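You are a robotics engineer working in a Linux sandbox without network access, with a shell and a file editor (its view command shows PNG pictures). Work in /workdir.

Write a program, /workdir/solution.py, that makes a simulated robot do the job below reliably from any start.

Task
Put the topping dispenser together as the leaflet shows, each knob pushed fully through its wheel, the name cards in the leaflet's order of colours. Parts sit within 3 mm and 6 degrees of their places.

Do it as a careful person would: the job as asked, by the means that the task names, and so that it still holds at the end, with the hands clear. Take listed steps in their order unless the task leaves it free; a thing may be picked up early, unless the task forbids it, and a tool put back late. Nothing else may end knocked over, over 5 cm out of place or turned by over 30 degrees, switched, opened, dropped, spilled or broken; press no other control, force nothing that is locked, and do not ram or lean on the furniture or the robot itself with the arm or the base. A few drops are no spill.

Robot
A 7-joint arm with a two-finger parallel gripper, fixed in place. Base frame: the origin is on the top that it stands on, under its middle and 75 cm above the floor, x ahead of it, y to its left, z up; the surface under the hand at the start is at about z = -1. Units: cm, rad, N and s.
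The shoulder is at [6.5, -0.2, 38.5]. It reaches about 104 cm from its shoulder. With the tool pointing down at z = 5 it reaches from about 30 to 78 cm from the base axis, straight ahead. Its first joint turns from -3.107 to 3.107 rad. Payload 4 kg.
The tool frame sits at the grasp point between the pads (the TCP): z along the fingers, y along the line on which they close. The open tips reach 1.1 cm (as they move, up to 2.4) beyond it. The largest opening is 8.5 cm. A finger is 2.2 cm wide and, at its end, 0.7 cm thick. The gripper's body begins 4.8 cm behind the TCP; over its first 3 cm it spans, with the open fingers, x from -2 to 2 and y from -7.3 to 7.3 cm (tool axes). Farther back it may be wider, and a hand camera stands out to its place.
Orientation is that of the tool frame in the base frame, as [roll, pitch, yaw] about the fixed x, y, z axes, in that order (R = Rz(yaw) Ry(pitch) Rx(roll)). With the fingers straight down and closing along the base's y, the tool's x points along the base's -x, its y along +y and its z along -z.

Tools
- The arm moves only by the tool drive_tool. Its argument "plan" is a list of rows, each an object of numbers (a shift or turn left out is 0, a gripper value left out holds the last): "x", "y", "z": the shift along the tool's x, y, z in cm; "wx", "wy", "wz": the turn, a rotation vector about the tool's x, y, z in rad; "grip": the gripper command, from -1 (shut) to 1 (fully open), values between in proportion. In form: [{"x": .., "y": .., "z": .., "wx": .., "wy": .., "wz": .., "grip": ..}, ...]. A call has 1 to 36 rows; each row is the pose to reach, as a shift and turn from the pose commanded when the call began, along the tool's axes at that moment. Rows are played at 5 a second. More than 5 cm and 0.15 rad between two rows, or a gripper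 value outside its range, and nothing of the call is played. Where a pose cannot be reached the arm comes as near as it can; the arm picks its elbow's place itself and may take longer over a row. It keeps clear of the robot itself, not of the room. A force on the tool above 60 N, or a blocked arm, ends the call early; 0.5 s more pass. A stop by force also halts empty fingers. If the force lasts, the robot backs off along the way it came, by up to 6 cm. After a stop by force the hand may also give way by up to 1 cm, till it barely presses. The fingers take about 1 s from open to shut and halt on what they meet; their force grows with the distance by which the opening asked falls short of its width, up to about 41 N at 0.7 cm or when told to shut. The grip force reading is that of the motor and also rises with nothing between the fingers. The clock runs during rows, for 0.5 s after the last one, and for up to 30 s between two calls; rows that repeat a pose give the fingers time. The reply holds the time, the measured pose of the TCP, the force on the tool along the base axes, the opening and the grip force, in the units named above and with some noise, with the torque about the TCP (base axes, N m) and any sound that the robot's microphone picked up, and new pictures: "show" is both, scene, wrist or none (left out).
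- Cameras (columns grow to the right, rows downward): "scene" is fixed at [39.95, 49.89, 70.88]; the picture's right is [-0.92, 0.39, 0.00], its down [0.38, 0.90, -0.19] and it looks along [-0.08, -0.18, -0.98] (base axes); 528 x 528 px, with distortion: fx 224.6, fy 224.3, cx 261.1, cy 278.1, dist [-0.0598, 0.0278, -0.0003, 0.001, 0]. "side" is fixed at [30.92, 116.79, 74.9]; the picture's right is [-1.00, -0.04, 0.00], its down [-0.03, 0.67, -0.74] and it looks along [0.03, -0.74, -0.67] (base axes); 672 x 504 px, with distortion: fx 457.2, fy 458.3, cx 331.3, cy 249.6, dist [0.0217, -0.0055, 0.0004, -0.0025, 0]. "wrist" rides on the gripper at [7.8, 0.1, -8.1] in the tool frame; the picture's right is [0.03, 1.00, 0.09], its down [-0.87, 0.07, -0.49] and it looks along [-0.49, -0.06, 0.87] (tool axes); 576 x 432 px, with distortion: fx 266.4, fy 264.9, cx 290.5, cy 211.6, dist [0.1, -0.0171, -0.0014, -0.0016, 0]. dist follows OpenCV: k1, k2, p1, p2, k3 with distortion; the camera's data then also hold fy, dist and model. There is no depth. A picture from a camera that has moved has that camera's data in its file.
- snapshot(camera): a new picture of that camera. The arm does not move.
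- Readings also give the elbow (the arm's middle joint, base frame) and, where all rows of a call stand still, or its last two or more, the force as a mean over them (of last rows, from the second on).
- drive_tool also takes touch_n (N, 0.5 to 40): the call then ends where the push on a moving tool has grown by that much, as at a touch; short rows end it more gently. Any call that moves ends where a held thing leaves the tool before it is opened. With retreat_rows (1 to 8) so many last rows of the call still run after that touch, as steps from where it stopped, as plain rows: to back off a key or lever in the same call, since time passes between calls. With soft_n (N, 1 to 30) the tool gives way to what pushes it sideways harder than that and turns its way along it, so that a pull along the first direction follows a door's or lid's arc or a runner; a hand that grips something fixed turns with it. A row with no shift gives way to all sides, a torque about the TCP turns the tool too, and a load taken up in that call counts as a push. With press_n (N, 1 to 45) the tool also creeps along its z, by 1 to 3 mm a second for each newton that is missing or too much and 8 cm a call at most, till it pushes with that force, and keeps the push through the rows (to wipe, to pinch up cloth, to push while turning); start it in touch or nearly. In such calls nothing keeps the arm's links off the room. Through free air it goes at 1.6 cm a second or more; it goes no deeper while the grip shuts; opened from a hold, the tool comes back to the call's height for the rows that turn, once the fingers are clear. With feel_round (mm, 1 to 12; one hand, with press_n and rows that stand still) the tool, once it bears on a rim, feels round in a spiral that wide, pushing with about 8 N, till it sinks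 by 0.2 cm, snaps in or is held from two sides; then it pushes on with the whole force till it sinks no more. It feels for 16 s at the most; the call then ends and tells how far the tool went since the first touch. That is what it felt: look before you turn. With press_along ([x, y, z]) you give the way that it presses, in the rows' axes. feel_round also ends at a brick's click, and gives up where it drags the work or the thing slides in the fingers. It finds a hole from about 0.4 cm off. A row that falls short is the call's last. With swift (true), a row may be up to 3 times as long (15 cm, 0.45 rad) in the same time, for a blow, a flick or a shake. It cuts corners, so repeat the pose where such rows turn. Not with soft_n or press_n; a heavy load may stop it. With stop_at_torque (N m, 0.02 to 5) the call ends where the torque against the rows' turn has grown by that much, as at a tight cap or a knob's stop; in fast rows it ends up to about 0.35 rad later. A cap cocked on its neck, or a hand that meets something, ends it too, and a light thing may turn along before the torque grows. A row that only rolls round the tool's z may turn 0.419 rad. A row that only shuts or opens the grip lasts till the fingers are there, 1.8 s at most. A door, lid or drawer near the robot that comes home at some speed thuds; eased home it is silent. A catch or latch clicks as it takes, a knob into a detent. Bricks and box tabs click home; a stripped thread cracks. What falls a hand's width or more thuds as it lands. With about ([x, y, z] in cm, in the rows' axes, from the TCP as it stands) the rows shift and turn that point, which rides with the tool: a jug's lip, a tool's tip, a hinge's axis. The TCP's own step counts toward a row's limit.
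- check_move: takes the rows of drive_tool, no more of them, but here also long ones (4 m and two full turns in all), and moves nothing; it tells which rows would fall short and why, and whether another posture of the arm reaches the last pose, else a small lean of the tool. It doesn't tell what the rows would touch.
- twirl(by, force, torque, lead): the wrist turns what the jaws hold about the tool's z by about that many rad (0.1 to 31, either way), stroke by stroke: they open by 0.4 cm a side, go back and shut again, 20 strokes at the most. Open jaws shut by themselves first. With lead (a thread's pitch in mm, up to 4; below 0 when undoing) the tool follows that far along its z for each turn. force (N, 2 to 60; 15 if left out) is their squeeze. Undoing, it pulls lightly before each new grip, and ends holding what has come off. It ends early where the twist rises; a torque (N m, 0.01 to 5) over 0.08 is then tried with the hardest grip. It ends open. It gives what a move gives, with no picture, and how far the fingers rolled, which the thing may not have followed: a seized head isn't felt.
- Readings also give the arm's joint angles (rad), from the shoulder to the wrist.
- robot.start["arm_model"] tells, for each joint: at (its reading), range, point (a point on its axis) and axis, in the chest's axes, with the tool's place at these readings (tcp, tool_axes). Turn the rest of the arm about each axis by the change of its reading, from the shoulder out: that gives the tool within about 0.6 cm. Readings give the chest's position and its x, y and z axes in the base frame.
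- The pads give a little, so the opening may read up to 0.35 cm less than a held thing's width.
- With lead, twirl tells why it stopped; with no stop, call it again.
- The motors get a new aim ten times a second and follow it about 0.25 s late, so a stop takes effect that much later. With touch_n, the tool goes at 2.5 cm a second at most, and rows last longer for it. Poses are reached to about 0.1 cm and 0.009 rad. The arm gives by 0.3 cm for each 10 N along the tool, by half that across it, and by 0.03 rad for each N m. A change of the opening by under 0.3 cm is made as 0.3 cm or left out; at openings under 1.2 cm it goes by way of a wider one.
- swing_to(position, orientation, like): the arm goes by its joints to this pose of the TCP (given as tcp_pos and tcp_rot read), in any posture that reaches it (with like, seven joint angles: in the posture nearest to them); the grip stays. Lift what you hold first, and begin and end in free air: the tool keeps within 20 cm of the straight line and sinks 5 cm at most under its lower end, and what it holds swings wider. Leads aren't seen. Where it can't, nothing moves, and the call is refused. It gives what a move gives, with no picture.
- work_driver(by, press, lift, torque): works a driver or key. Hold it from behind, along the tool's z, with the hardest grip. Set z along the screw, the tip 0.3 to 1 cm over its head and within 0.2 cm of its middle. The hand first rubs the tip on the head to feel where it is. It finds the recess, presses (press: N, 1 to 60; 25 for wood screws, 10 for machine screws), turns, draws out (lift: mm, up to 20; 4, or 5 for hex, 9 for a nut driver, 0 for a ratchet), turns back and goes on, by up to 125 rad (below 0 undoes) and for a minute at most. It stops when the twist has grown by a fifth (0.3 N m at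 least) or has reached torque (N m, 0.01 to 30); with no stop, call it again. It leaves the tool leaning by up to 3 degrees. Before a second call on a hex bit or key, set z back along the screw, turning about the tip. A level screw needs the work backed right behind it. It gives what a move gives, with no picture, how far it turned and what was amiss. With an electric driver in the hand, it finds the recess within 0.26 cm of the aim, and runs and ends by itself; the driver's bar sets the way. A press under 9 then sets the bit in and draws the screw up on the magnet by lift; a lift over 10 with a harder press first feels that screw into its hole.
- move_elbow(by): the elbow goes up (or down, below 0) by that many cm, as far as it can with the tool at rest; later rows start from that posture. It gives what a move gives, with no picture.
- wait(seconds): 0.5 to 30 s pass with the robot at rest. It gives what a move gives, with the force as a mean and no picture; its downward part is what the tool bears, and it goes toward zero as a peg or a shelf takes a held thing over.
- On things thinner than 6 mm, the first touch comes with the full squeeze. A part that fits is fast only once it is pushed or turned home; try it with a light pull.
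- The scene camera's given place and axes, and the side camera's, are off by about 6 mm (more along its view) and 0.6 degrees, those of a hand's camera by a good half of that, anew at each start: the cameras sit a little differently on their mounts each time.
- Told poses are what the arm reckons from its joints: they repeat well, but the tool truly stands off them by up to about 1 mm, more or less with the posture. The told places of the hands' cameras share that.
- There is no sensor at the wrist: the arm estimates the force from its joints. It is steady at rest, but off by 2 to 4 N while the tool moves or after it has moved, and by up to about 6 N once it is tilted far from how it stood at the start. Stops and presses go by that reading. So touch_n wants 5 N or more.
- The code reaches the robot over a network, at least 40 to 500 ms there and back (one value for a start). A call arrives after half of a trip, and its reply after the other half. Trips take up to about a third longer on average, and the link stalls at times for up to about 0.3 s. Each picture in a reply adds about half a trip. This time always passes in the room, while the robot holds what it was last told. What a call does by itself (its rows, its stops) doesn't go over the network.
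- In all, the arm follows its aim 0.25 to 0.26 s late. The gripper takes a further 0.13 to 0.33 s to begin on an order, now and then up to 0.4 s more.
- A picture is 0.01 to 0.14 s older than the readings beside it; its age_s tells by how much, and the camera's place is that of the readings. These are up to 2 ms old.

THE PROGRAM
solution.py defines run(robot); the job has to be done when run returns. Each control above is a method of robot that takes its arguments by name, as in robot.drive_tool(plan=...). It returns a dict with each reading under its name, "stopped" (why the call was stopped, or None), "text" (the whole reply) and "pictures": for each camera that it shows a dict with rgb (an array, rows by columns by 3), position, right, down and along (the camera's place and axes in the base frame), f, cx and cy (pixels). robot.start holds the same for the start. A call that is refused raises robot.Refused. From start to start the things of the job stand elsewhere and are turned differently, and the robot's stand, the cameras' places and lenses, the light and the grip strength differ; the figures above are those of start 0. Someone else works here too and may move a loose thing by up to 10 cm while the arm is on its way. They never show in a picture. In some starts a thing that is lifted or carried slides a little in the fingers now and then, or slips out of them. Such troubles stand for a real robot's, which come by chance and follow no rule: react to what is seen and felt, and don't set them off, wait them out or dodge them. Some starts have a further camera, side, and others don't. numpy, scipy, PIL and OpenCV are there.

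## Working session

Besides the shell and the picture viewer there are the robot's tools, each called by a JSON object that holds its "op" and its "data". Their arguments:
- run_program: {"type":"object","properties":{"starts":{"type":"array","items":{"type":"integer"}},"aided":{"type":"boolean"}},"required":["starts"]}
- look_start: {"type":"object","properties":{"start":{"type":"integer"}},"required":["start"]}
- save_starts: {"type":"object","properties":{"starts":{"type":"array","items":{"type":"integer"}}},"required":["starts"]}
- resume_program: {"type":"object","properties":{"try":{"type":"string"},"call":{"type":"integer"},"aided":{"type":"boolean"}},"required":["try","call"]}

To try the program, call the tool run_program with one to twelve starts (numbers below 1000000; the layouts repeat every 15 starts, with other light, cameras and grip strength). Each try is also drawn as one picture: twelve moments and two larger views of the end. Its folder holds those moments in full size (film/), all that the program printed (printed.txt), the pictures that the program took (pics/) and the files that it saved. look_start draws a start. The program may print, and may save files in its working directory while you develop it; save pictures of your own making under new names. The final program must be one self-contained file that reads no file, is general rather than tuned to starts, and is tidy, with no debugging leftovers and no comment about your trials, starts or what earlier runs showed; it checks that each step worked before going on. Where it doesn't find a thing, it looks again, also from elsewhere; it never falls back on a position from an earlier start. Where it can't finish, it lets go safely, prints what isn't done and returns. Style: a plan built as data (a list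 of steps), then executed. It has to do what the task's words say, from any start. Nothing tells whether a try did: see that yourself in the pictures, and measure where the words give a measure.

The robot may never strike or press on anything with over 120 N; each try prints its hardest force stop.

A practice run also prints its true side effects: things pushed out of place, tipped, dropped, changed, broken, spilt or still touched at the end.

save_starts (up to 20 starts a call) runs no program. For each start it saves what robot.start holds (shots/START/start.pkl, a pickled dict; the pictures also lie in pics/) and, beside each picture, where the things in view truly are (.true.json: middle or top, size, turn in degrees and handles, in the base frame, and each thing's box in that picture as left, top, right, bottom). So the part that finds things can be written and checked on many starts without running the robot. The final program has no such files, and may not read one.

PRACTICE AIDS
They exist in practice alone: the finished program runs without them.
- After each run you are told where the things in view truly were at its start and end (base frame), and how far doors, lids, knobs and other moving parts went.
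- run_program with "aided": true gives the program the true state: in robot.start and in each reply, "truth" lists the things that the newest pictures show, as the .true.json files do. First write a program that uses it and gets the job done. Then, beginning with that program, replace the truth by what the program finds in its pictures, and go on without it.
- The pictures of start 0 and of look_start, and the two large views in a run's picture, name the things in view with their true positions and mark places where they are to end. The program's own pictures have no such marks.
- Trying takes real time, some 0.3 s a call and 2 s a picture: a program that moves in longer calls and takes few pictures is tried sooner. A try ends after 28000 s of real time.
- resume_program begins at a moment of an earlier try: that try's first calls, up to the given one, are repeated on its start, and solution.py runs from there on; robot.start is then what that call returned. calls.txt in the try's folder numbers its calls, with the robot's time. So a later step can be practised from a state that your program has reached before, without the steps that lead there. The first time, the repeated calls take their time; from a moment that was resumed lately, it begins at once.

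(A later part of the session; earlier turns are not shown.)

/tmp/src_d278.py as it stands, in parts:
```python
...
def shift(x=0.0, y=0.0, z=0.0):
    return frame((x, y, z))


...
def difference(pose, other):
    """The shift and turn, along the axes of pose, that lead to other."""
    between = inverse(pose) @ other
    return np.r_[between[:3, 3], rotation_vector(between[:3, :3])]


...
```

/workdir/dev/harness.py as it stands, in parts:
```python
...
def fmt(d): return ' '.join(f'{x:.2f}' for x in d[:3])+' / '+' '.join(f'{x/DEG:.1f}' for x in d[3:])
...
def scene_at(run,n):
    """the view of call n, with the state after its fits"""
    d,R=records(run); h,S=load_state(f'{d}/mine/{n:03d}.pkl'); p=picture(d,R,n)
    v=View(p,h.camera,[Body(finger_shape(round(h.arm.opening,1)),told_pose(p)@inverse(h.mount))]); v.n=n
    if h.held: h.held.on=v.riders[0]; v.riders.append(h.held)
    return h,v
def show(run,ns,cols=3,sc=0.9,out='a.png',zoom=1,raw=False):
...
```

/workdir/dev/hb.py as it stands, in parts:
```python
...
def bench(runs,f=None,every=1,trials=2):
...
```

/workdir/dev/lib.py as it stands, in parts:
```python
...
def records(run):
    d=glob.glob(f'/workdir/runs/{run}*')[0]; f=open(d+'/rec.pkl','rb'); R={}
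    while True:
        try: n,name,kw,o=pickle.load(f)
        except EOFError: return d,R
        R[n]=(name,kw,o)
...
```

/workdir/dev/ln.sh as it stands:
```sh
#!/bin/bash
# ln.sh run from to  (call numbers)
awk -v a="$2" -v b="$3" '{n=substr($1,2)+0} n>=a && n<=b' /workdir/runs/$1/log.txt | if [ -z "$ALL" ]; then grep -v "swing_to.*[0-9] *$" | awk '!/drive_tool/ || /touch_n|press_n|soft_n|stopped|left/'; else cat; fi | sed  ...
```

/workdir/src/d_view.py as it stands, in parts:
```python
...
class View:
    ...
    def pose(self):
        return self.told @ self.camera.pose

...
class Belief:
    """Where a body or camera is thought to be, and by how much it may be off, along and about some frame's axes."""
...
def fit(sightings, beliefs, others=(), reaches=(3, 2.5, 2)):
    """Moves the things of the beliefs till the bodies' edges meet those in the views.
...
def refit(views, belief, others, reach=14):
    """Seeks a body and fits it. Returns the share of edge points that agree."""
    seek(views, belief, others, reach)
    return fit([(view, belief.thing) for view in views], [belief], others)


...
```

```bash
cd /workdir; cat src/k_job.py
```

```text
# ----------------------------------------------------------------------------------------------
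# Fitting one part
# ----------------------------------------------------------------------------------------------

@dataclass(frozen=True)
class Step:
    kind: Kind
    bay: int = None  # without a bay, the parts of the kind are only laid within reach
    needs: tuple = ()  # the kinds that have to be in its bay before it

    def __str__(self):
        return self.kind.name + {None: "s within reach", -1: " (left)", 0: " (middle)", 1: " (right)"}[self.bay]


PROBES = [(0.3, 0), (0.9, 0), (0, 0), (-0.8, 0), (0.6, 1), (0.6, -1), (1.6, 0), (-0.4, 1), (-0.4, -1), (-1.5, 0)]
STROKES = np.tile([1, 1, 0, -1, -1, 0], 4) / 3, np.tile([1, 2, 3, 2, 1, 0, -1, -2, -3, -2, -1, 0], 2) / 3  # short, full
LIGHT_PUSH, FIRM_PUSH = 0.6, 1.35  # as the arm's give
HOLE_PLAY = 0.12  # of a knob in its chute
NEARLY_HOME = 1.1  # from there on, a finger beside a knob's collar would meet the chute
FROM_THE_FRONT = [(0, 1, -0.8), (1, 1, -0.8), (-1, 1, -0.8)]
FROM_ABOVE = [(0.7, 0.1, -1), (-0.7, 0.1, -1), (0, 0.1, -1)]


def shortfalls(kind):
    """How a part may stand off its seat: offsets, each with its spread in cm and degrees. The first is none."""
    out, hole = kind.outward, shift(y=KNOB_SHOULDER)
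    offsets = [(np.eye(4), 0.08, 1), (frame(0.4 * out), 0.25, 4), (frame(0.9 * out), 0.3, 5)]
    if kind.pushes:
        offsets += [(frame(short * out), 0.4, 2) for short in np.arange(1.7, 8.5, 0.9)]
    if kind in (HOPPER, LID):  # caught on the host's rim at one side
        lean = turn(Y, (7 if kind is HOPPER else -5) * DEG)
        offsets += [(side @ shift(aside, 0, 0.4) @ lean @ inverse(side), 0.3, 2)
                    for side in kind.twins for aside in (0.5, 1.2)]
    if kind is KNOB:
        offsets += [(hole @ turn(X, droop * DEG) @ inverse(hole) @ frame(short * out), 0.3, 4)
                    for short in np.arange(1.6, 5.3, 0.7) for droop in (0, 12, 24)]
    return offsets


class Fitter:
    def __init__(self, hand):
        self.hand, self.arm, self.bench = hand, hand.arm, hand.bench
        self.origins = {}  # where parts lay before they were taken

    def advance(self, step):
        """Does the next thing that a step needs. True once it is seen to be done."""
        if step.bay is None:
            return self.free_up(step.kind)
        part = self.bench.fitted(step.kind, step.bay) or self.adopt(step)
        if part is None:
            self.fetch(step)
        elif not self.inspect(step, part):
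            self.bench.parts.remove(part)
            raise Trouble("it doesn't show in its place")
        elif self.bench.seated(part):
            return True
        elif step.kind.twist:
            self.push_on(step, part)
        elif step.kind.pushes:
            self.push_home(step, part)
        else:
            self.release(part)
            raise Trouble("it doesn't sit in its place")
        return False

    def adopt(self, step):
        """Takes a loose part as put in, if it lies so that a push will bring it home."""
        for part in self.bench.loose(step.kind) if step.kind.pushes else ():
            seat = self.bench.seat(step.kind, step.bay)
            x, y, z, _, _, yaw = difference(seat, part.place @ nearest_twin(step.kind, part.place, seat))
            if abs(x) < 0.8 and -8 < y < 1 and abs(z) < 0.7 and abs(yaw) < 8 * DEG:
                self.bench.parts.remove(part)
                self.bench.add(part, step.bay)
                return part
        return None

    def fetch(self, step):
        """Takes a part and puts it in, or lays it down so that it can be."""
        if step.kind is CATCHER:  # in the hand it will hide the stand
            stand = self.bench.stand
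            self.see_stand([self.hand.look_at(stand.middle, 24, along(stand.pose[:3, :3] @ FROM_THE_FRONT[0]))])
        loose, target = self.bench.loose(step.kind), self.target(step)
        if not loose:
            raise Trouble("it wasn't found")
        in_the_way = [part for part in loose if part.corners[:, 2].min() > self.bench.table + 5]
        transfer = in_the_way and Chooser(self.bench, in_the_way).towards(target) \
            or Chooser(self.bench, loose).towards(target)
        if transfer is None:
            raise Trouble("no grasp brings it there", (in_the_way or loose)[0].middle)
        self.take(transfer)
        if not transfer.target.final:
            return self.lay_down(transfer.target.pose @ transfer.twin)
        self.put_in(step, transfer)

    def put_in(self, step, transfer):
        self.bring(step, transfer.twin, transfer.grasp)
        (self.work_in if step.kind.twist else self.insert)(step, transfer.twin)
        self.let_go(step)
        if step.kind.pushes:
            self.push_home(step, transfer.part)

    def free_up(self, kind):
        """Lays down elsewhere a part that the arm couldn't reach past the hoppers. True if there is none."""
        def reachable(part):
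            return Chooser(self.bench.built_up(), [part]).transfer(Target(part.place, 0.3 * Z))

        for part in self.bench.loose(kind):
            transfer = not reachable(part) and Chooser(self.bench, [part]).detour(reachable, kind.rests[:1])
            if transfer:
                self.take(transfer)
                self.lay_down(transfer.target.pose @ transfer.twin)
                return False
        return True

    def look_into(self, step, spot):
        """Sees whether a small part that was lost at a spot near its place has stayed in it, or part way in."""
        bench, kind = self.bench, step.kind
        if step.bay in BAYS and kind is not CATCHER and bench.missing(kind) and not bench.fitted(kind, step.bay):
            part = Part(kind, bench.seat(kind, step.bay))
            bench.add(part, step.bay)
            with contextlib.suppress(Trouble):
                if math.dist(spot[:2], part.middle[:2]) < 12 and self.inspect(step, part):
                    return
            bench.parts.remove(part)

    def target(self, step):
        seat = self.bench.seat(step.kind, step.bay)
        return Target(seat @ frame(step.kind.short), seat[:3, :3] @ step.kind.way_in, twist=step.kind.twist)

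    def tool_for(self, step, twin, standoff=None):
        """The tool pose that has the held part at its target, or free of its host by a standoff."""
        target = self.target(step)
        offset = 0 if standoff is None else target.offset(standoff)
        return moved(target.pose @ twin @ inverse(self.hand.held.pose), offset)

    @staticmethod
    def release(part):
        part.ride(None)
        part.bay = None

    # Seeing

    def see_held(self, view):
        """Finds how the held part sits between the fingers: much as before, or slid down and swung round."""
        def belief(aside, down, degrees):
            return Belief(part, (aside, 0.03, down), (0.4, degrees, 0.4), pads)

        part, before, others = self.hand.held, self.hand.held.pose, self.bench.parts
        sinking = unit(-view.riders[0].pose[2, :3] * (1, 0, 1))
        pads = frame(1.3 * Z, np.c_[np.cross(Y, sinking), Y, sinking])
        slid, guesses = belief(0.1, 0.3, 10), []
        outcomes = [(refit([view], belief(0.08, 0.015, 2), others, 10), part.pose)]
        shifted = apart(inverse(before), inverse(part.pose))[0] > 0.08
        if outcomes[0][0] < {LID: 0.72, KNOB: 0.45}.get(part.kind, 0):  # these can roll between the pads
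            part.pose = before
            seek([view], Belief(part, 0.08, (1, 2, 4), pads), others, 24)
            outcomes.append((refit([view], Belief(part, 0.08, 1.5, pads), others, 10) - 0.07, part.pose))
        if outcomes[0][0] < 0.6 or shifted:
            for swing, slide in itertools.product(range(-24, 25, 6), (0.1, 0.7)):
                part.pose = pads @ shift(z=slide) @ turn(Y, swing * DEG) @ inverse(pads) @ before
                guesses.append((seek([view], belief(0.2, 0.3, 3), others, 24), part.pose))
            for _, part.pose in ranked(guesses)[:4]:
                seek([view], belief(0.1, 0.15, 2), others, 10)
                agreement = fit([(view, part)], [slid], others)
                far = part.kind is HOPPER and apart(before, part.pose)[0] > 0.45  # glass suits many an edge
                outcomes.append((agreement - (0.15 if far else 0.06), part.pose))
        agreement, part.pose = ranked(outcomes)[0]
        if agreement < 0.3:
            part.pose = before
            raise Trouble("it can't be made out between the fingers")
        return agreement

    def see_stand(self, views):
        bench, stand, before = self.bench, self.bench.stand, self.bench.stand.pose
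        stand.pose = frame((*before[:2, 3], bench.table)) @ turn(Z, heading(before))
        agreement = refit(views, Belief(stand, (0.2, 0.2, 0.01), (0.05, 0.05, 0.7)), bench.parts)
        if agreement < 0.35:
            stand.pose = before
            if sum(len(Outline(view, stand, bench.parts).points) for view in views) > 100:
                raise Trouble("the stand isn't where it was", stand.middle)
        return agreement

    def see_host(self, views, step):
        """Finds the stand, and the part on it that takes the step's."""
        agreement, host = self.see_stand(views), self.bench.host(step.kind, step.bay)
        if host is not self.bench.stand:
            self.bench.snug(host)
            belief = Belief(host, (0.1, 0.1, 0.01), (0.15, 0.15, 1.5))
            agreement = refit(views, belief, self.bench.parts, 8)
            if agreement < self.bench.SURE:
                host.pose = belief.pose
        return agreement

    def see_both(self, step):
        view = self.hand.look()
        self.see_held(view)
        return self.see_host([view], step)

    def see_wheel(self, views, wheel):
        """How well a fitted wheel shows, and how far it has spun on its axle."""
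        outcomes = []
        for spin in range(-24, 25, 12):
            self.bench.reseat(wheel, (0, 0, 0, 0, spin * DEG, 0))
            belief = Belief(wheel, (0.02, 0.1, 0.02), (0.5, 5, 0.5))
            outcomes.append((refit(views, belief, self.bench.parts), wheel.pose))
        agreement, wheel.pose = ranked(outcomes)[0]
        return agreement, wrapped(self.bench.off_seat(wheel)[4], 60 * DEG)

    def see_knob_and_chute(self, step):
        """Follows the held knob and its chute as they yield to a push.

        Returns how far the knob is short of its seat, by how many degrees the chute leans back,
        and by how many the knob points above the chute's axle.
        """
        bench, view, knob = self.bench, self.hand.look(), self.hand.held
        chute = bench.host(KNOB, step.bay)
        with contextlib.suppress(Trouble):
            self.see_stand([view])
        bench.reseat(chute, 0.7 * bench.off_seat(chute))
        for belief in (Belief(chute, (0.1, 0.1, 0.03), (3, 0.5, 1.5), chute.pose @ shift(0, 2.8, SPIGOT)),
                       Belief(knob, (0.1, 0.005, 0.1), (2, 0.3, 1), shift(z=1.8))):
            if refit([view], belief, bench.parts) < 0.35:
                belief.thing.pose = belief.pose
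        inside = inverse(bench.seat(KNOB, step.bay)) @ knob.place
        return -inside[1, 3], -bench.off_seat(chute)[3] / DEG, inside[2, 1] / DEG

    def measure(self, step, part, views):
        """How well a part that was put in shows, at its seat or on its way there."""
        bench, outcomes = self.bench, []
        self.see_host(views, step)
        spin = self.see_wheel(views, part)[1] if part.kind is WHEEL else bench.off_seat(part)[4] * (part.kind is KNOB)
        for k, (offset, cm, degrees) in enumerate(shortfalls(step.kind)):
            bench.reseat(part, difference(np.eye(4), offset @ turn(Y, spin)))
            belief = Belief(part, (cm, cm, cm / 2), degrees, part.pose @ frame(part.shape.middle))
            outcomes.append((refit(views, belief, bench.parts) - 0.04 * bool(k), part.pose))
        agreement, part.pose = ranked(outcomes)[0]
        return agreement

    def inspect(self, step, part):
        """Looks at a part that was put in, from two sides at least. False if it doesn't show at all."""
        views, poses, start = [self.hand.look()], [self.arm.pose], part.pose
        for direction in FROM_ABOVE if step.kind is KNOB else FROM_THE_FRONT:
            part.pose = start
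            views.append(self.hand.look_at(part.middle, 22, unlike(poses, self.bench.stand.pose[:3, :3] @ direction)))
            poses.append(self.arm.pose)
            seen = self.measure(step, part, views) > 0.4
            if seen and self.bench.seated(part):
                break
        return seen

    # Taking and letting go

    def grip(self, part, grasp):
        arm, hand, bench = self.arm, self.hand, self.bench
        arm.set_opening(grasp.opening)
        planned = part.place @ grasp.pose
        hand.go(backed(planned))
        agreement = bench.settle(part, [hand.look()], 0.015, wobble=0.3)
        tool = part.place @ grasp.pose
        cm, rad = apart(planned, tool)
        bench.parts.remove(part)
        if agreement < bench.SURE or cm > 0.7 or rad > 0.15:
            raise Trouble("it isn't where it was", part.middle)
        if arm.follow([backed(tool, HOVER - 1.5), tool], touch_n=9):
            arm.close_on(grasp.width, part.kind.squeeze)
        if not arm.holding:
            self.withdraw(grasp.opening)
            raise Trouble("the fingers didn't close on it")
        part.pose, hand.held = inverse(nudged(grasp.pose, difference(tool, arm.pose) * (1, 0, 1, 0, 1, 0))), part

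    def take(self, transfer):
        self.grip(transfer.part, transfer.grasp)
        if transfer.part.kind in (CATCHER, *ON_TRAY):
            self.origins = {transfer.part: [Target(self.arm.pose @ transfer.part.pose, 0.3 * Z, final=False)]}
        self.arm.follow([moved(self.arm.aim, LIFT * Z)], 0.8, rest=1)
        self.see_held(self.hand.look())

    def withdraw(self, opening):
        self.arm.set_opening(opening)
        self.arm.follow([backed(self.arm.aim, cm) for cm in (1, 2.5, HOVER)], 2.5, rest=1)

    def let_go(self, step=None):
        """Leaves the held part where it is: on the table, or as the part of a step."""
        part, self.hand.held = self.hand.held, None
        part.pose, part.on = self.arm.pose @ part.pose, None
        self.bench.add(part, step and step.bay)
        self.withdraw(self.arm.opening + 0.35 if step and step.kind.twist else release_opening(self.arm.opening))

    def lay_down(self, pose):
        """Sets the held part down. Where a card meets the rim of its slot, it tries a little to one side."""
        self.hand.go(moved(pose @ inverse(self.hand.held.pose), STANDOFF * Z))
        for aside in (0, 0.1, -0.1, 0.2, -0.2, 0.3, -0.3):
            if aside:
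                self.arm.follow([moved(self.arm.pose, 0.8 * Z)], rest=1)
                self.arm.sync()
            with contextlib.suppress(Trouble):
                self.see_held(self.hand.look())
            tool = pose @ shift(y=aside) @ inverse(self.hand.held.pose)
            self.arm.follow([moved(tool, 1.7 * Z), tool], 0.3, touch_n=8)
            if apart(self.arm.pose, tool)[0] < 0.7 or self.hand.held.kind not in CARDS.values():
                break
        self.let_go()

    def put_aside(self):
        """Puts the held part back, or on a free place of the table; failing that, down where it is."""
        part, room = self.hand.held, self.bench.room()
        here = Part(part.kind, self.arm.pose @ part.pose)
        places = (table_places(self.bench, here, rest) for rest in (*part.kind.rests, here.pose))
        for target in itertools.chain(self.origins.get(part, ()), *places):
            for twin in sorted(part.kind.twins, key=lambda twin: tilt(target.pose @ twin @ inverse(part.pose))):
                tool, offset = target.pose @ twin @ inverse(part.pose), target.offset(STANDOFF)
                if effort(tool, offset) < math.inf and crowding(tool, offset, self.arm.opening + 0.7, room) < math.inf:
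                    return self.lay_down(target.pose @ twin)
        height = self.hand.lowest(self.arm.pose) - self.bench.table
        self.arm.follow([moved(self.arm.pose, -height * Z)], 0.4, touch_n=6)
        self.let_go()

    # Putting in

    def bring(self, step, twin, grasp):
        """Carries the held part to just before its place, and lines it up there by sight."""
        def checked(standoff):
            tool = self.tool_for(step, twin, standoff)
            if effort(tool, 0) == math.inf or self.bench.room().hand_gap(tool, arm.opening) < -0.1 \
                    or difference(grasp.pose, inverse(hand.held.pose))[2] < -step.kind.slack:
                raise Trouble("it has slid too far in the fingers")
            return tool

        hand, arm = self.hand, self.arm
        hand.go(checked(STANDOFF), lambda: self.see_stand([hand.look()]))
        for _ in range(3):
            self.see_both(step)
            tool = checked(step.kind.standoff)
            cm, rad = apart(arm.pose, tool)
            if cm < 0.15 and rad < 0.02:
                break
            if not arm.follow([self.tool_for(step, twin, STANDOFF), tool], rest=1, touch_n=9):
                arm.follow([self.tool_for(step, twin, STANDOFF)], rest=1)
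            arm.sync()

    def insert(self, step, twin):
        """Leads the part in; where it meets a rim, it looks again and tries a little to one side."""
        arm, inward = self.arm, -unit(self.target(step).way_out)
        aside = unit(np.cross(inward, arm.pose[:3, 0]))
        for probe in 1.3 * step.kind.play * np.array(PROBES) @ (np.cross(inward, aside), aside):
            entry, end = (moved(self.tool_for(step, twin, standoff), probe) for standoff in (0.4, None))
            arm.follow([entry], 1, rest=1)
            arm.follow([end], 0.2, touch_n=8)
            if apart(arm.pose, end)[0] < 0.3:
                return
            arm.follow([entry, self.tool_for(step, twin, step.kind.standoff)], 0.5, rest=1)
            arm.sync()
            self.see_both(step)
        raise Trouble("it didn't go in")

    def work_in(self, step, twin):
        """Sets a knob's tip into the hole, sees that the chute hasn't given way to it, and drives it home."""
        for _ in range(3):
            before = self.target(step).pose
            self.arm.follow([self.tool_for(step, twin, -0.45)], 0.15, rest=1)
            if self.see_both(step) > self.bench.SURE and apart(before, self.target(step).pose)[0] < 0.2:
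                return self.drive(step, twin, NEARLY_HOME)
            self.arm.follow([self.tool_for(step, twin, 0.8)], 0.15, rest=1)
            self.see_both(step)
            self.arm.follow([self.tool_for(step, twin, 0.5)], rest=1)
        raise Trouble("its tip didn't find the hole")

    def drive(self, step, twin, until, most_pushes=50):
        """Pushes a knob through its tight wheel till it is short of its seat by until, or needs a new grip.

        It is turned to and fro, and pushed only as firmly as it needs to go on. It bears down by as much as
        keeps the chute from tipping, and the hand follows it as it yields and creeps between the pads.
        At the very end the hand leans away, to keep off the chute. Returns how far it is still short.
        """
        def tool(angle, depth, dip, down=0.05):
            return (bench.stand.pose @ seat @ shift(0, depth + KNOB_HEAD, -down) @ turn(X, -dip * DEG)
                    @ shift(y=-KNOB_HEAD) @ turn(Y, angle) @ grasp)

        def reached():
            return difference(bench.stand.pose @ seat, arm.pose @ inverse(grasp))[1]

        def clear(angle):
            return room.hand_gap(tool(angle, -1, 0), arm.opening) > 0

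        def twist_ends(depth, dip):
            within = [angle for angle in roomy if strain(joints_for(tool(angle, depth, dip))) < math.inf] or [0]
            return min(within), max(within)

        arm, bench, room, knob = self.arm, self.bench, self.bench.room(), self.hand.held
        seat, grasp = inverse(bench.stand.pose) @ bench.seat(KNOB, step.bay), twin @ inverse(knob.pose)
        roomy = [0] + [angle for side in (-1, 1)
                       for angle in itertools.takewhile(clear, np.linspace(0, side * KNOB.twist, 12)[1:])]
        short, least, push, stalls = -reached(), math.inf, LIGHT_PUSH, 0
        give = dip = sag = bearing = 0.0
        for _ in range(most_pushes):
            before, depth, strokes = short, reached(), STROKES[int(short > 0.3 or stalls % 2)]
            rocked = max(depth + short - 0.7, 0)
            gives = np.linspace(give, clamp(give + push - 0.25, 0.35, push - rocked), len(strokes))
            slope = np.interp(min(short, least), (0.2, 0.33), (-2, sag + (0.5 if until else 3)))
            ends, dips = twist_ends(depth + gives[-1], slope), np.linspace(dip, slope, len(strokes))
            angles = np.interp(strokes, (-1, 0, 1), (ends[0], clamp(0, *ends), ends[1]))
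            arm.follow(map(tool, angles, depth + gives, dips, bearing + 0.4 * np.maximum(gives, 0)), rest=1)
            give, dip, balked = max(depth + gives[-1] - reached(), 0), slope, arm.stopped or arm.fell_short
            short, lean, kink = self.see_knob_and_chute(step)
            head = apply(knob.pose, KNOB_HEAD * Y)
            if until:
                grasp = grasp @ frame((apply(inverse(grasp), KNOB_HEAD * Y) - head) * (1, 0, 1))
            least, stalls = (short, 0) if max(short, 0) < least - 0.06 else (least, stalls + 1)
            home = stalls and give > 0.4 and min(short, least) < min(0.08 + 0.09 * stalls, 0.42)
            if home or balked or stalls == 11 or until and short < (3 if head[2] < 0.5 else until - 0.05):
                break
            sag, bearing = clamp(sag + 0.5 * (kink - 2.5), 0, 5), 0.05 + clamp(0.1 * (lean - 1.5), 0, 0.3)
            if gives[-1] > push - 0.1 and short > 0.35:
                push = clamp(push + 0.7 * (0.2 - max(before - short, 0)), LIGHT_PUSH, FIRM_PUSH)
            give = -0.1 if stalls in (3, 7) else min(give, 0.2) if lean > 5 else give
        if short > 4.75:
            arm.follow([tool(0, reached() - 0.3, 0, 0), tool(0, -7, 0, 0)], 0.2, rest=1)
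            raise Trouble("its tip didn't go into the wheel")
        relaxed = functools.partial(tool, depth=min(reached(), 0.3 - short) + (0 if until else 0.1), dip=min(dip, 1))
        self.line_up_wheel(step, relaxed, ends, 0 if until else 4)
        return min(short, least)

    def line_up_wheel(self, step, tool, ends, tries):
        """Turns the held knob till two vanes of its wheel stand equally high again."""
        wheel, angle = self.bench.fitted(WHEEL, step.bay), 0.0
        for _ in range(tries):
            self.arm.follow([tool(angle)], 0.2, rest=1)
            view = self.hand.look()
            with contextlib.suppress(Trouble):
                self.see_host([view], step)
            agreement, off = self.see_wheel([view], wheel)
            if agreement < self.bench.SURE or abs(off) < 2.5 * DEG:
                break
            angle = clamp(angle - off, *ends)
        self.arm.follow([tool(angle - clamp(angle, -4 * DEG, 4 * DEG))])

    def push_on(self, step, knob):
        """Takes hold of a knob that is part way in, and droops, and drives it further."""
        bench, seat = self.bench, self.bench.seat(KNOB, step.bay)
        x, y, z = apply(inverse(seat) @ knob.place, KNOB_HEAD * Y)
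        short, overhang = KNOB_HEAD - y, KNOB_SHOULDER - y
        slope = max((-z - HOLE_PLAY) / overhang, 0.06)
        grasps = KNOB.grasps if short > 2 else KNOB.late_grasps if short > 0.5 else KNOB.last_grasps
        self.release(knob)
        knob.pose = seat @ shift(x, y, -HOLE_PLAY - slope * overhang) @ turn(X, slope) @ shift(y=-KNOB_HEAD)
        transfer = Chooser(bench.without([bench.host(KNOB, step.bay)]), [knob], grasps).transfer(self.target(step))
        if transfer is None:
            bench.parts.remove(knob)
            raise Trouble("it can't be driven further")
        grasp, last = transfer.grasp, grasps is KNOB.last_grasps
        self.grip(knob, grasp if last else replace(grasp, opening=min(grasp.width + short, grasp.opening)))
        self.arm.follow([seat @ shift(0, -short, -HOLE_PLAY) @ transfer.twin @ inverse(knob.pose)], 0.2, rest=1)
        short = self.drive(step, transfer.twin, NEARLY_HOME if short > 2 else 0, 5 if last else 50)
        self.let_go(step)
        if not last and 0.14 < short < 0.45:
            bench.reseat(knob, bench.off_seat(knob) * (0, 0, 0, 0, 1, 0) - short * np.eye(6)[1])
            self.push_on(step, knob)

    def push_home(self, step, part):
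        """Pushes a part the rest of the way with the shut fingers."""
        arm, room, seat = self.arm, self.bench.room(part), self.bench.seat(step.kind, step.bay)
        arm.set_opening(0)
        back = seat[:3, 1] * (min(step.kind.short[1], self.bench.off_seat(part)[1]) - 1.0)
        poke = min(step.kind.pushes, key=lambda poke: effort(seat @ poke, back) + crowding(seat @ poke, back, 0, room)
                   + 0.05 * np.abs(joints_for(seat @ poke) - arm.joints).max())
        self.hand.go(backed(moved(seat @ poke, back), 3))
        self.see_stand([self.hand.look()])
        seat = self.bench.seat(step.kind, step.bay)
        arm.follow([moved(seat @ poke, back)], touch_n=9)
        arm.follow([seat @ shift(y=0.08) @ poke], 0.25, touch_n=9)
        self.bench.reseat(part, difference(seat, arm.pose @ inverse(poke)) * (0, 1, 0, 0, 0, 0))
        clear = moved(arm.pose, -seat[:3, 1])
        arm.follow([clear, backed(clear, 5)], 2.5, rest=1)
```

```bash
cd /workdir; cat src/e_arm.py; grep -n "def steps_between" -A12 src/a_base.py; cd dev; python - <<'E'
from harness import *
d,R=records('052_start78')
for n in range(773,779):
    nm,kw,o=R[n]
    if nm=='snapshot': continue
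    print(n,nm,{k:v for k,v in kw.items() if k!='plan'},np.round(o['tcp_pos'],1),np.round(o['tcp_rot'],2),np.round(o.get('joint angles',o.get('joint_angles',0)),2), o['stopped'])
    if n in (776,777): print(o['text'][:600]); print([{k:round(v,2) for k,v in r.items()} for r in kw['plan'][::8]+kw['plan'][-1:]])
E
```

```text
# ----------------------------------------------------------------------------------------------
# The arm
# ----------------------------------------------------------------------------------------------

SHOULDER = np.array([6.0, 0.0, 38.5])
UPPER_ARM, FOREARM, WRIST_TO_TCP = 42.1, 31.4, 30.95
FULL_OPENING = 8.5
POINTING_DOWN = turn(X, math.pi)


class Trouble(Exception):
    """Something didn't go as planned: at a spot, or else at the hand."""

    def __init__(self, what, spot=None):
        super().__init__(what)
        self.spot = spot


def clamp(value, low, high):
    return max(low, min(value, high))


def joints_for(pose):
    """The joint angles for a tool pose, whatever their ranges.

    The elbow is up, but where the wrist is nearly straight it leans sideways with the tool.
    """
    out = pose[:3, 3] - WRIST_TO_TCP * pose[:3, 2] - SHOULDER
    stretch = np.linalg.norm(out)
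    elbow = math.acos(clamp((stretch ** 2 - UPPER_ARM ** 2 - FOREARM ** 2) / (2 * UPPER_ARM * FOREARM), -1, 1))
    rise = math.atan2(FOREARM * math.sin(elbow), UPPER_ARM + FOREARM * math.cos(elbow))
    line = rotation(Z * math.atan2(out[1], out[0])) @ rotation(Y * math.acos(out[2] / stretch))
    down, aside, ahead = pose[:3, 2] @ line
    straightness = clamp((0.55 + elbow - rise - math.atan2(down, ahead)) / 0.35, 0, 1)
    upper = line @ rotation(Z * straightness * clamp(math.atan2(aside, down), -0.5, 0.5)) @ rotation(-Y * rise)
    wrist = rotation(-Y * elbow) @ upper.T @ pose[:3, :3] * (-1, -1, 1)
    angles = np.r_[ball_angles(upper, math.atan2(out[1], out[0])), elbow, ball_angles(wrist, 0)]
    return angles * (1, 1, -1, 1, -1, 1, -1)


def ball_angles(axes, near):
    """The turns about z, y and z that make up a rotation, with the first of them nearest to an angle."""
    first = near + wrapped(math.atan2(axes[1, 2], axes[0, 2]) - near, math.pi)
    rest = rotation(-Z * first) @ axes
    return first, math.atan2(rest[0, 2], rest[2, 2]), math.atan2(rest[1, 0], rest[1, 1])


def forearm_pose(joints):
    base, lift, twist, elbow = joints[:4]
    return frame(SHOULDER) @ turn(Z, base) @ turn(Y, lift) @ turn(Z, -twist) @ shift(z=UPPER_ARM) @ turn(Y, elbow)


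def pose_for(joints):
    roll, bend, spin = joints[4:]
    return (forearm_pose(joints) @ shift(z=FOREARM) @ turn(Z, -roll) @ turn(Y, bend) @ turn(Z, math.pi - spin)
            @ shift(z=WRIST_TO_TCP))


def strain(joints):
    """How near a posture is to the ends of the joints' ranges; infinite beyond them."""
    base, lift, twist, elbow, roll, bend, spin = joints
    wrist_out = UPPER_ARM * math.sin(lift) + FOREARM * math.sin(lift + elbow)
    if not (abs(base) < 2.7 and abs(twist) < 1.1 and 0.25 < elbow < 2.49 and abs(roll) < (1.5 if bend > 0.2 else 0.4)
            and bend < 1.97 and abs(spin) < 2.93 and wrist_out > 14):
        return math.inf
    return (max(abs(spin) - 2.4, 0) * 2 + max(0.5 - elbow, 0) * 2 + max(elbow - 2.35, 0) * 4
            + max(bend - 1.75, 0) * 3 + abs(twist))


def steps_between(pose, goal, longest):
    """Poses along the straight way to a goal, no further apart than a row may be."""
    step = difference(pose, goal)
    count = math.ceil(max(np.linalg.norm(step[:3]) / longest, np.linalg.norm(step[3:]) / 0.14, 1))
    return [nudged(pose, step * (k + 1) / count) for k in range(count)]


def nearest_on(way, pose):
    """The pose on a way that is nearest to a pose."""
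    weights, feet = np.array([1, 1, 1, 100, 100, 100]), []
    for start, end in zip(way, way[1:]):
        step = difference(start, end)
        share = difference(start, pose) @ (weights * step) / (step @ (weights * step) + 1e-9)
        feet.append(nudged(start, clamp(share, 0, 1) * step))
    return min(feet, key=lambda foot: difference(foot, pose) ** 2 @ weights, default=pose)


def sweep(start, joints, goal, count=None):
    """Pairs of a pose and its joint angles along the way to a goal on which all joints move evenly."""
    change, error = joints_for(goal) - joints, difference(pose_for(joints), start)
    count = count or math.ceil(np.abs(change) @ (14, 14, 10, 10, 6, 6, 3) + 0.01)
    return [(nudged(pose_for(joints + share * change), (1 - share) * error), joints + share * change)
            for share in np.linspace(0, 1, count + 1)[1:]]


class Arm:
    def __init__(self, robot):
        self.robot, self.grip, self.holding = robot, 1.0, False
        self.note(robot.start)

    def note(self, reply, way=()):
        """Takes in a reply. The aim is the pose last commanded: the way's end, or where on it the tool stopped."""
        self.pose = frame(reply["tcp_pos"], Rotation.from_euler("xyz", reply["tcp_rot"]).as_matrix())
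        self.opening, self.joints = reply["gripper_width"], np.array(reply["joint angles"])
        self.stopped, self.fell_short, self.reply = reply["stopped"], "out of reach" in reply["text"], reply
        self.aim = self.pose if not way else nearest_on(way, self.pose) if self.stopped else way[-1]
        if self.fell_short or apart(self.aim, self.pose)[0] > 1.5:
            self.aim = self.pose
        if self.holding and self.opening < (self.grip + 1) / 2 * FULL_OPENING + 0.1:
            self.holding = False
            raise Trouble("it slipped out of the fingers")

    def sync(self):
        """In free air the tool is at its aim: corrects an aim that was misjudged at a stop."""
        if apart(self.aim, self.pose)[0] > 0.12:
            self.aim = self.pose

    def follow(self, way, longest=4.5, rest=0, **options):
        """Drives through the poses of a way and rests for some rows. False if it was stopped."""
        poses = [self.aim]
        for goal in way:
            poses += steps_between(poses[-1], goal, longest)
        poses = poses[1:] + poses[-1:] * rest
        while poses:
            rows = [difference(self.aim, pose) for pose in poses[:36]]
            rows = list(itertools.takewhile(lambda row: np.linalg.norm(row[3:]) < 2.9, rows))
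            plan = [dict(zip(("x", "y", "z", "wx", "wy", "wz"), map(float, row)), grip=self.grip) for row in rows]
            try:
                self.note(self.robot.drive_tool(plan=plan, **options), [self.aim, *poses[:len(rows)]])
            except self.robot.Refused as refusal:
                raise Trouble(f"a move was refused ({refusal})") from refusal
            (cm, rad), poses = apart(self.pose, poses[len(rows) - 1]), poses[len(rows):]
            if self.stopped or cm > 1.5 or rad > 0.1:
                return False
            poses = steps_between(self.aim, poses[0], longest) + poses[1:] if poses else []
        return True

    def set_opening(self, cm):
        self.grip, self.holding = float(clamp(2 * cm / FULL_OPENING - 1, -1, 1)), False
        self.note(self.robot.drive_tool(plan=[dict(grip=self.grip)] * 2), [self.aim] * 2)

    def close_on(self, width, squeeze):
        self.set_opening(width - squeeze)
        self.holding = max(width - squeeze, width - 0.6, 0) + 0.1 < self.opening < width + 0.3

    def swing(self, goal):
        """Goes to a pose with all joints moving evenly. False if it was stopped."""
        count = math.ceil(abs(joints_for(goal)[0] - self.joints[0]) / 1.2 + 0.01)
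        for pose, joints in sweep(self.pose, self.joints, goal, count):
            try:
                reply = self.robot.swing_to(position=pose[:3, 3].tolist(), like=joints.tolist(),
                                            orientation=Rotation.from_matrix(pose[:3, :3]).as_euler("xyz").tolist())
                self.note(reply, [pose])
            except self.robot.Refused:
                self.follow([between for between, _ in sweep(self.pose, self.joints, pose)])
            if self.stopped or apart(self.pose, pose)[0] > 1.5:
                return False
        return True

    def cross(self, way):
        """Goes to the end of a way, in the usual posture. What is held is carried gently. False if it was stopped."""
        if self.holding and not self.follow(way, 3.5, rest=1) and self.stopped:
            return False
        return self.swing(way[-1])
773 drive_tool {} [34.  13.2 11.9] [-3.14  0.78 -0.03] [ 0.24  1.01 -0.    1.61 -0.2   1.3  -0.14] None
775 drive_tool {} [50.3 -5.4  8.6] [-3.14  0.28 -1.87] [-0.13  0.84  0.27  1.9  -0.91  0.63 -0.75] None
776 drive_tool {} [ 45.6 -22.2   6.6] [-3.14  0.79  3.11] [-0.74  1.08  0.18  2.37 -2.39  1.12  0.12] None
time: 2037.6
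tcp_pos: [45.65, -22.2, 6.65]
tcp_rot: [-3.138, 0.789, 3.112]
force: [2.0, 1.4, -1.1]
moment: [-0.28, 0.37, -0.17]
gripper_width: 5.62
grip_force: 17.6
joint angles: [-0.742, 1.08, 0.18, 2.37, -2.393, 1.117, 0.12]
elbow: [32.99, -25.49, 58.19]
joints allow a turn about the tool's z of: [4.189, -3.84]
chest position: [0.0, -0.0, 38.5]
chest axes: [[1.0, 0.0, 0.0], [0.0, 1.0, 0.0], [0.0, 0.0, 1.0]]
[{'x': 0.57, 'y': -0.3, 'z': -0.07, 'wx': 0.03, 'wy': -0.01, 'wz': 0.05, 'grip': 0.25}, {'x': 5.37, 'y': -2.28, 'z': -0.69, 'wx': 0.26, 'wy': -0.1, 'wz': 0.44, 'grip': 0.25}, {'x': 10.9, 'y': -3.19, 'z': -1.52, 'wx': 0.49, 'wy': -0.26, 'wz': 0.84, 'grip': 0.25}, {'x': 17.38, 'y': -0.46, 'z': -2.84, 'wx': 0.67, 'wy': -0.43, 'wz': 1.13, 'grip': 0.25}]
777 drive_tool {} [25.1 -3.4  2.9] [ 2.53  0.04 -3.06] [-0.67  1.08  0.21  2.34 -1.22  0.63 -0.93] stopped in row 25: the held thing left the tool; the commanded pose is now the measured one
time: 2044.0
tcp_pos: [25.13, -3.44, 2.94]
tcp_rot: [2.529, 0.045, -3.058]
force: [-0.6, 0.6, 6.2]
moment: [-0.05, 0.21, -0.09]
gripper_width: 5.5
grip_force: 1.0
joint angles: [-0.667, 1.08, 0.211, 2.337, -1.218, 0.627, -0.932]
elbow: [34.9, -23.4, 58.2]
joints allow a turn about the tool's z of: [2.269, -6.283]
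chest position: [0.0, -0.0, 38.5]
chest axes: [[1.0, -0.0001, 0.0], [0.0001, 1.0, 0.0], [0.0, 0.0, 1.0]]
stopped in row 25: the held thing left the tool; the commanded pose is now the measured one
[{'x': 0.81, 'y': 1.72, 'z': -0.04, 'wx': -0.05, 'wy': 0.02, 'wz': 0.03, 'grip': 0.25}, {'x': 7.63, 'y': 13.41, 'z': -3.51, 'wx': -0.42, 'wy': 0.28, 'wz': 0.21, 'grip': 0.25}, {'x': 14.66, 'y': 18.43, 'z': -9.33, 'wx': -0.59, 'wy': 0.57, 'wz': 0.22, 'grip': 0.25}, {'x': 20.45, 'y': 16.53, 'z': -12.34, 'wx': -0.56, 'wy': 0.77, 'wz': 0.11, 'grip': 0.25}, {'x': 22.04, 'y': 10.47, 'z': -10.05, 'wx': -0.38, 'wy': 0.77, 'wz': -0.02, 'grip': 0.25}, {'x': 20.91, 'y': 7.93, 'z': -8.07, 'wx': -0.29, 'wy': 0.71, 'wz': -0.06, 'grip': 0.25}]
778 drive_tool {} [25.9 -8.8 13.8] [ 2.52  0.01 -3.  ] [-0.52  0.78  0.5   2.21 -0.73  1.   -1.34] None
```

```bash
cd /workdir/dev; python - <<'E'
from harness import *
show('052_start78',[699,724,732,734,738,774],sc=0.85,zoom=2)
E
cd ..;  W=170 ALL=1 dev/ln.sh 052_start78 691 723
```

```text
[691 stand 0.77 -0.03 0 0 / 0 0 0.2
[691 host 0.78 0.06 0 0 / 0.2 0 -0.3
[691 measure lid (left) 0.74 -0.08 0.01 -0.03 / -0.1 0 0.1
[691 STEP 19 orange card (left) 09:11:40
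[691 take orange card [31.6 46.4 0.5] tilt 33 w 5.6
[692 2 [33.79 -2.84 34.79] F [-0.5, 2.2, 1.1] w 6.44 0 
[693 swing_to 0 [36.07 46.62 10.2 ] F [2.8, -0.6, 1.8] w 6.44 0.1 
[694 settle orange card 0.85 0 -0.15 -0.02 / 0 -0.1 0.1
[695 3 t9 [32.4 46.45 4.28] F [2.6, 1.0, 0.4] w 6.44 0 
[696 2 [32.45 46.44 4.33] F [2.7, 1.0, 0.7] w 5.62 18.5 
[697 5 [32.41 46.41 6.77] F [0.8, 0.4, -1.5] w 5.62 18.4 
[698 held 0.74 0.02 0 0.02 / 0 -1.8 0.0
[699 3 [33.65 46.39 17.95] F [0.0, -0.1, -0.3] w 5.62 17.7 
[700 32 [34.96 2.75 18.03] F [0.7, 0.1, -1.5] w 5.62 18.1 
[701 swing_to 0 [34.85 2.71 18. ] F [1.2, 0.2, -1.6] w 5.62 17.8 
[702 stand 0.84 0.03 0.05 0 / 0 0 -0.2
[703 1 [34.51 2.7 17.14] F [1.6, 1.8, -0.1] w 5.62 18.0 
[704 2 t15 [33.33 2.74 14.65] F [-1.0, -0.4, -0.8] w 5.62 18.0 
[705 held 0.89 -0.03 0 0.02 / 0.1 0.3 -0.1
[705 stand 0.81 -0.01 -0.03 0 / 0 0 0.0
[706 3 t9 [33.28 2.8 12.1 ] F [0.1, 2.2, 0.5] w 5.62 18.5 
[707 held 0.86 0.07 0 0 / 0 -1.5 0.0
[707 stand 0.8 0.01 0.05 0 / 0 0 -0.0
[708 3 t9 [33.24 2.74 12.13] F [0.6, 1.2, 0.1] w 5.62 17.6 
[709 held 0.83 0.01 0 0.01 / 0 -0.3 0.0
[709 stand 0.81 -0.01 -0.04 0 / 0 0 -0.0
[709 insert tilt 30 [33.23 2.75 10.46]
[710 2 [33.22 2.74 12.04] F [1.2, 0.7, 0.7] w 5.62 18.0 
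[711 8 t8 [33.25 2.72 10.61] F [0.4, 0.3, 3.2] w 5.62 18.3 
[711 inserted orange card (left) probes 1 [-0.03 -0.02 0.15]
[712 2 [33.26 2.73 10.46] F [0.5, 0.2, 0.2] w 6.32 0 
[713 5 [36.64 2.59 16.53] F [-0.2, 1.4, -2.0] w 6.32 0.1 
[715 swing_to 0 [40.21 -3.08 17.89] F [0.6, 2.0, 0.4] w 6.32 0.1 
[716 stand 0.79 0.02 -0.02 0 / 0 0 -0.0
[716 measure orange card (left) 0.94 -0.03 -0.01 0.01 / 0 -0.1 -0.0
[716 STEP 20 purple card (middle) 09:12:50
[716 take purple card [31.5 61.6 0.4] tilt 33 w 5.6
[717 2 [40.21 -3.06 17.89] F [0.6, 2.1, 0.3] w 6.32 0.1 
[718 swing_to 0 [48.44 21.31 10.7 ] F [1.4, -1.2, -1.4] w 6.32 0 
[719 swing_to 0 [27.01 61.56 10.06] F [1.6, 1.4, -2.3] w 6.32 0 
[720 settle purple card 0.61 -0.07 0.12 0.02 / 0.1 0.1 -2.6
[721 3 t9 [30.73 61.58 4.18] F [0.3, -0.3, 1.9] w 6.32 0.2 
[722 2 [30.74 61.58 4.19] F [0.5, -0.6, 2.3] w 5.62 17.8 
[723 5 [30.77 61.62 6.69] F [1.1, 0.5, -1.1] w 5.62 18.0 Traceback (most recent call last):
  File "<stdin>", line 2, in <module>
  File "/workdir/dev/harness.py", line 98, in show
    h,v=scene_at(r,n); P=h.bench.parts+[h.held]*bool(h.held)
        ~~~~~~~~^^^^^
  File "/workdir/dev/harness.py", line 89, in scene_at
    d,R=records(run); h,S=load_state(f'{d}/mine/{n:03d}.pkl'); p=picture(d,R,n)
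                          ~~~~~~~~~~^^^^^^^^^^^^^^^^^^^^^^^^^
  File "/workdir/dev/harness.py", line 12, in load_state
    S=pickle.load(open(f,'rb')); B=Bench(); B.parts=[Part(KINDS[n],p) for n,p,_,_ in S['parts']]; B.table=S['table']; B.spots=S.get('spots',[]); B.foreign=S.get('foreign',B.foreign)
                  ~~~~^^^^^^^^
FileNotFoundError: [Errno 2] No such file or directory: '/workdir/runs/052_start78/mine/699.pkl'
```

```bash
cd /workdir/dev; python - <<'E'
from harness import *
show('052_start78',[720,724,732,734,738,709],sc=0.85,zoom=2)
E
```

```text
(no output)
```

View /workdir/v/a.png

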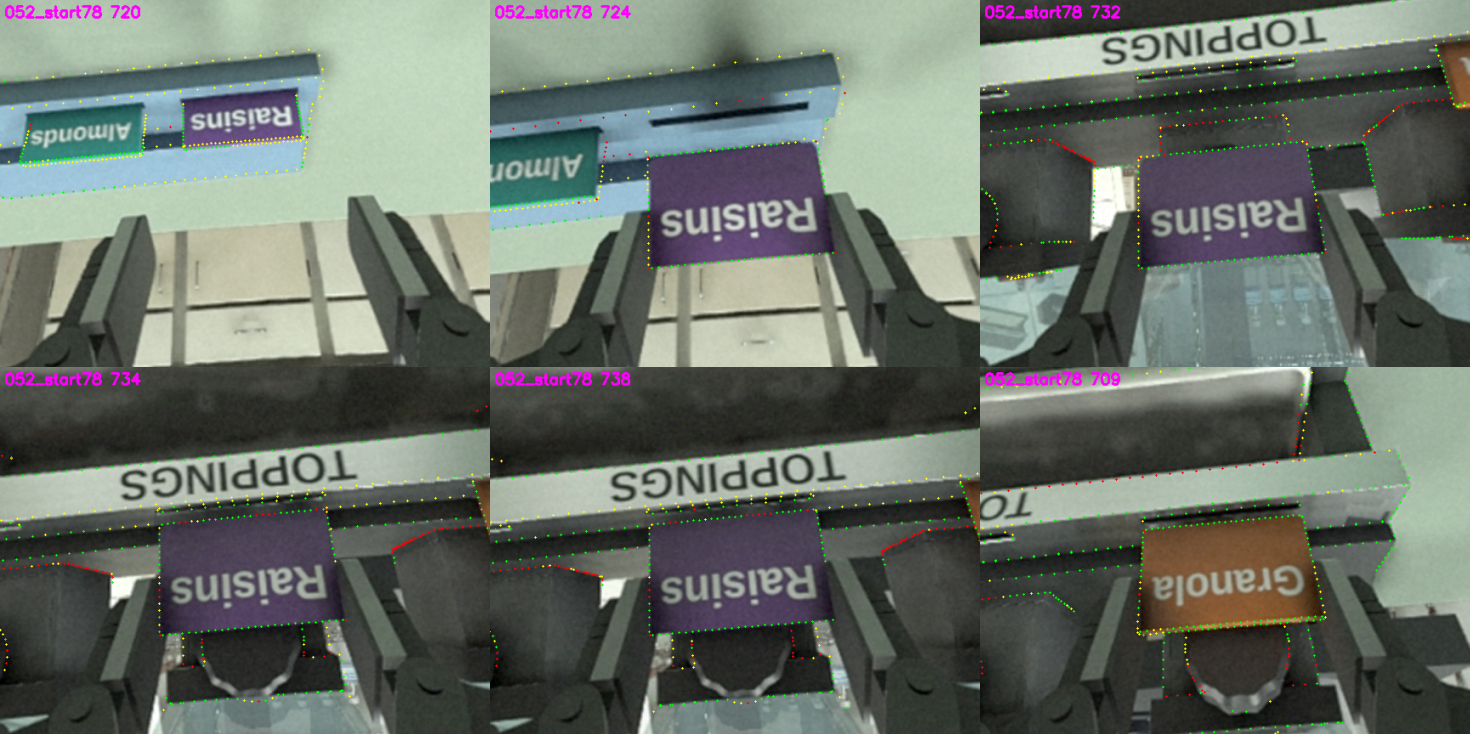

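```bash
cd /workdir; sed -n '/^class Belief/,/^def matches/p' src/d_view.py | head -150; cd dev; python - <<'E'
from harness import *
for n in (698,705,707,709,724,732,734,738,742,750,762,774):
    h,v=scene_at('052_start78',n); p=h.held; b=p.pose
    pivot=p.pose@shift(z=2.75)
    a0=fit([(v,p)],[Belief(p,0.001,0.001,pivot)],h.bench.parts)
    a=refit([v],Belief(p,(0.05,0.15,0.1),(4,0.3,2),pivot),h.bench.parts,10)
    print(n,round(a0,2),round(a,2),fmt(difference(b,p.pose)))
E
```

```text
class Belief:
    """Where a body or camera is thought to be, and by how much it may be off, along and about some frame's axes."""

    def __init__(self, thing, cm, degrees, about=None):
        self.thing, self.pose = thing, thing.pose
        spread = np.r_[np.broadcast_to(cm, 3), np.broadcast_to(degrees, 3) * DEG]
        self.root = (np.eye(6) if about is None else adjoint(inverse(about) @ thing.pose)) / spread[:, None]


DRAWS = np.vstack([np.zeros(6), np.random.default_rng(0).normal(size=(1500, 6))])


def seek(views, belief, others, reach=14):
    """Moves a body to the best of many poses drawn from a belief. Returns the share of edge points that it suits."""
    body, rates, merits = belief.thing, [np.zeros((0, 6))], [np.zeros((0, 4 * reach + 1))]
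    for outline in (Outline(view, body, others, 300 // len(views)) for view in views):
        if len(outline.points):
            rates.append(outline.residuals()[1])
            merits.append(np.sqrt(np.minimum(outline.profiles(reach)[1] / 12, 1)))
    spread, best = np.linalg.inv(belief.root), np.zeros(6)
    rates, merits = np.float32(2 * np.vstack(rates) @ spread), np.pad(np.vstack(merits), ((0, 0), (6, 6)))
    for scale, count, slack in ((1.0, 1500, 5), (0.3, 500, 3), (0.1, 200, 3)):
        table = np.float32(np.max([np.roll(merits, k, 1) * (1 - (k / (slack + 1)) ** 2)
                                   for k in range(-slack, slack + 1)], 0))
        draws = best + scale * DRAWS[:count]
        columns = np.clip(rates @ np.float32(draws.T) + (2 * reach + 6.5), 0, table.shape[1] - 1).astype(np.int32)
        shares = np.take_along_axis(table, columns, 1).sum(0) / (len(table) + 10)
        best = draws[(shares - 0.004 * (draws ** 2).sum(1)).argmax()]
    body.pose = nudged(body.pose, spread @ best)
    return shares.max()


def fit(sightings, beliefs, others=(), reaches=(3, 2.5, 2)):
    """Moves the things of the beliefs till the bodies' edges meet those in the views.

    sightings: pairs of a view and a body. Returns the share of edge points that agree.
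    """
    slots = {id(belief.thing): slice(6 * k, 6 * k + 6) for k, belief in enumerate(beliefs)}
    outlines = []
    for stage, reach in enumerate(reaches):
        if stage in (0, len(reaches) - 2):
            outlines = [Outline(view, body, others) for view, body in sightings]
            outlines = [outline for outline in outlines if len(outline.points)]
        for outline in outlines:
            outline.search(reach)
        for _ in range(2):
            normal, pull = np.zeros((6 * len(beliefs),) * 2), np.zeros(6 * len(beliefs))
            for belief in beliefs:
                slot, information = slots[id(belief.thing)], belief.root.T @ belief.root
                normal[slot, slot] += information
                pull[slot] += information @ difference(belief.thing.pose, belief.pose)
            for outline in outlines:
                miss, by_body, by_camera = outline.residuals()
                jacobian = np.zeros((len(miss), len(pull)))
                by_carrier = by_body @ adjoint(inverse(outline.body.pose))
                for thing, part in ((outline.body, by_body), (outline.body.on, by_carrier),
                                    (outline.view.camera, by_camera)):
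                    if id(thing) in slots:
                        jacobian[:, slots[id(thing)]] = part
                weight = 0.3 * outline.strength / (1 + (miss / (0.35 * reach)) ** 2)
                normal += jacobian.T @ (jacobian * weight[:, None])
                pull += jacobian.T @ (miss * weight)
            step = np.linalg.solve(normal, pull)
            for belief in beliefs:
                belief.thing.pose = nudged(belief.thing.pose, step[slots[id(belief.thing)]])
    return sum(outline.agreement() for outline in outlines) / (sum(len(outline.points) for outline in outlines) + 10)


def refit(views, belief, others, reach=14):
    """Seeks a body and fits it. Returns the share of edge points that agree."""
    seek(views, belief, others, reach)
    return fit([(view, belief.thing) for view in views], [belief], others)


def ranked(outcomes):
    """Entries that begin with a score, the best first."""
    return sorted(outcomes, key=lambda outcome: -outcome[0])
698 0.74 0.8 0.00 0.11 -0.06 / -0.6 -0.0 -0.0
705 0.89 0.89 0.00 0.01 -0.02 / -3.1 -0.0 -0.1
707 0.86 0.89 0.00 0.07 -0.03 / -0.2 0.0 -0.1
709 0.83 0.87 -0.00 0.05 -0.03 / -0.8 0.0 -0.1
724 0.79 0.83 0.01 0.04 -0.00 / 1.3 0.0 0.6
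732 0.71 0.74 0.00 -0.08 0.01 / -0.6 -0.0 0.3
734 0.71 0.72 0.00 -0.03 0.00 / -0.2 -0.0 0.1
738 0.71 0.71 0.00 -0.02 0.00 / -0.3 -0.0 0.3
742 0.77 0.77 -0.00 -0.00 0.00 / 0.0 0.0 0.3
750 0.79 0.77 -0.00 0.00 0.00 / 0.2 -0.0 0.0
762 0.75 0.75 -0.00 0.00 0.00 / 0.0 -0.0 0.1
774 0.76 0.76 -0.00 0.00 0.00 / 0.1 -0.0 0.1
```

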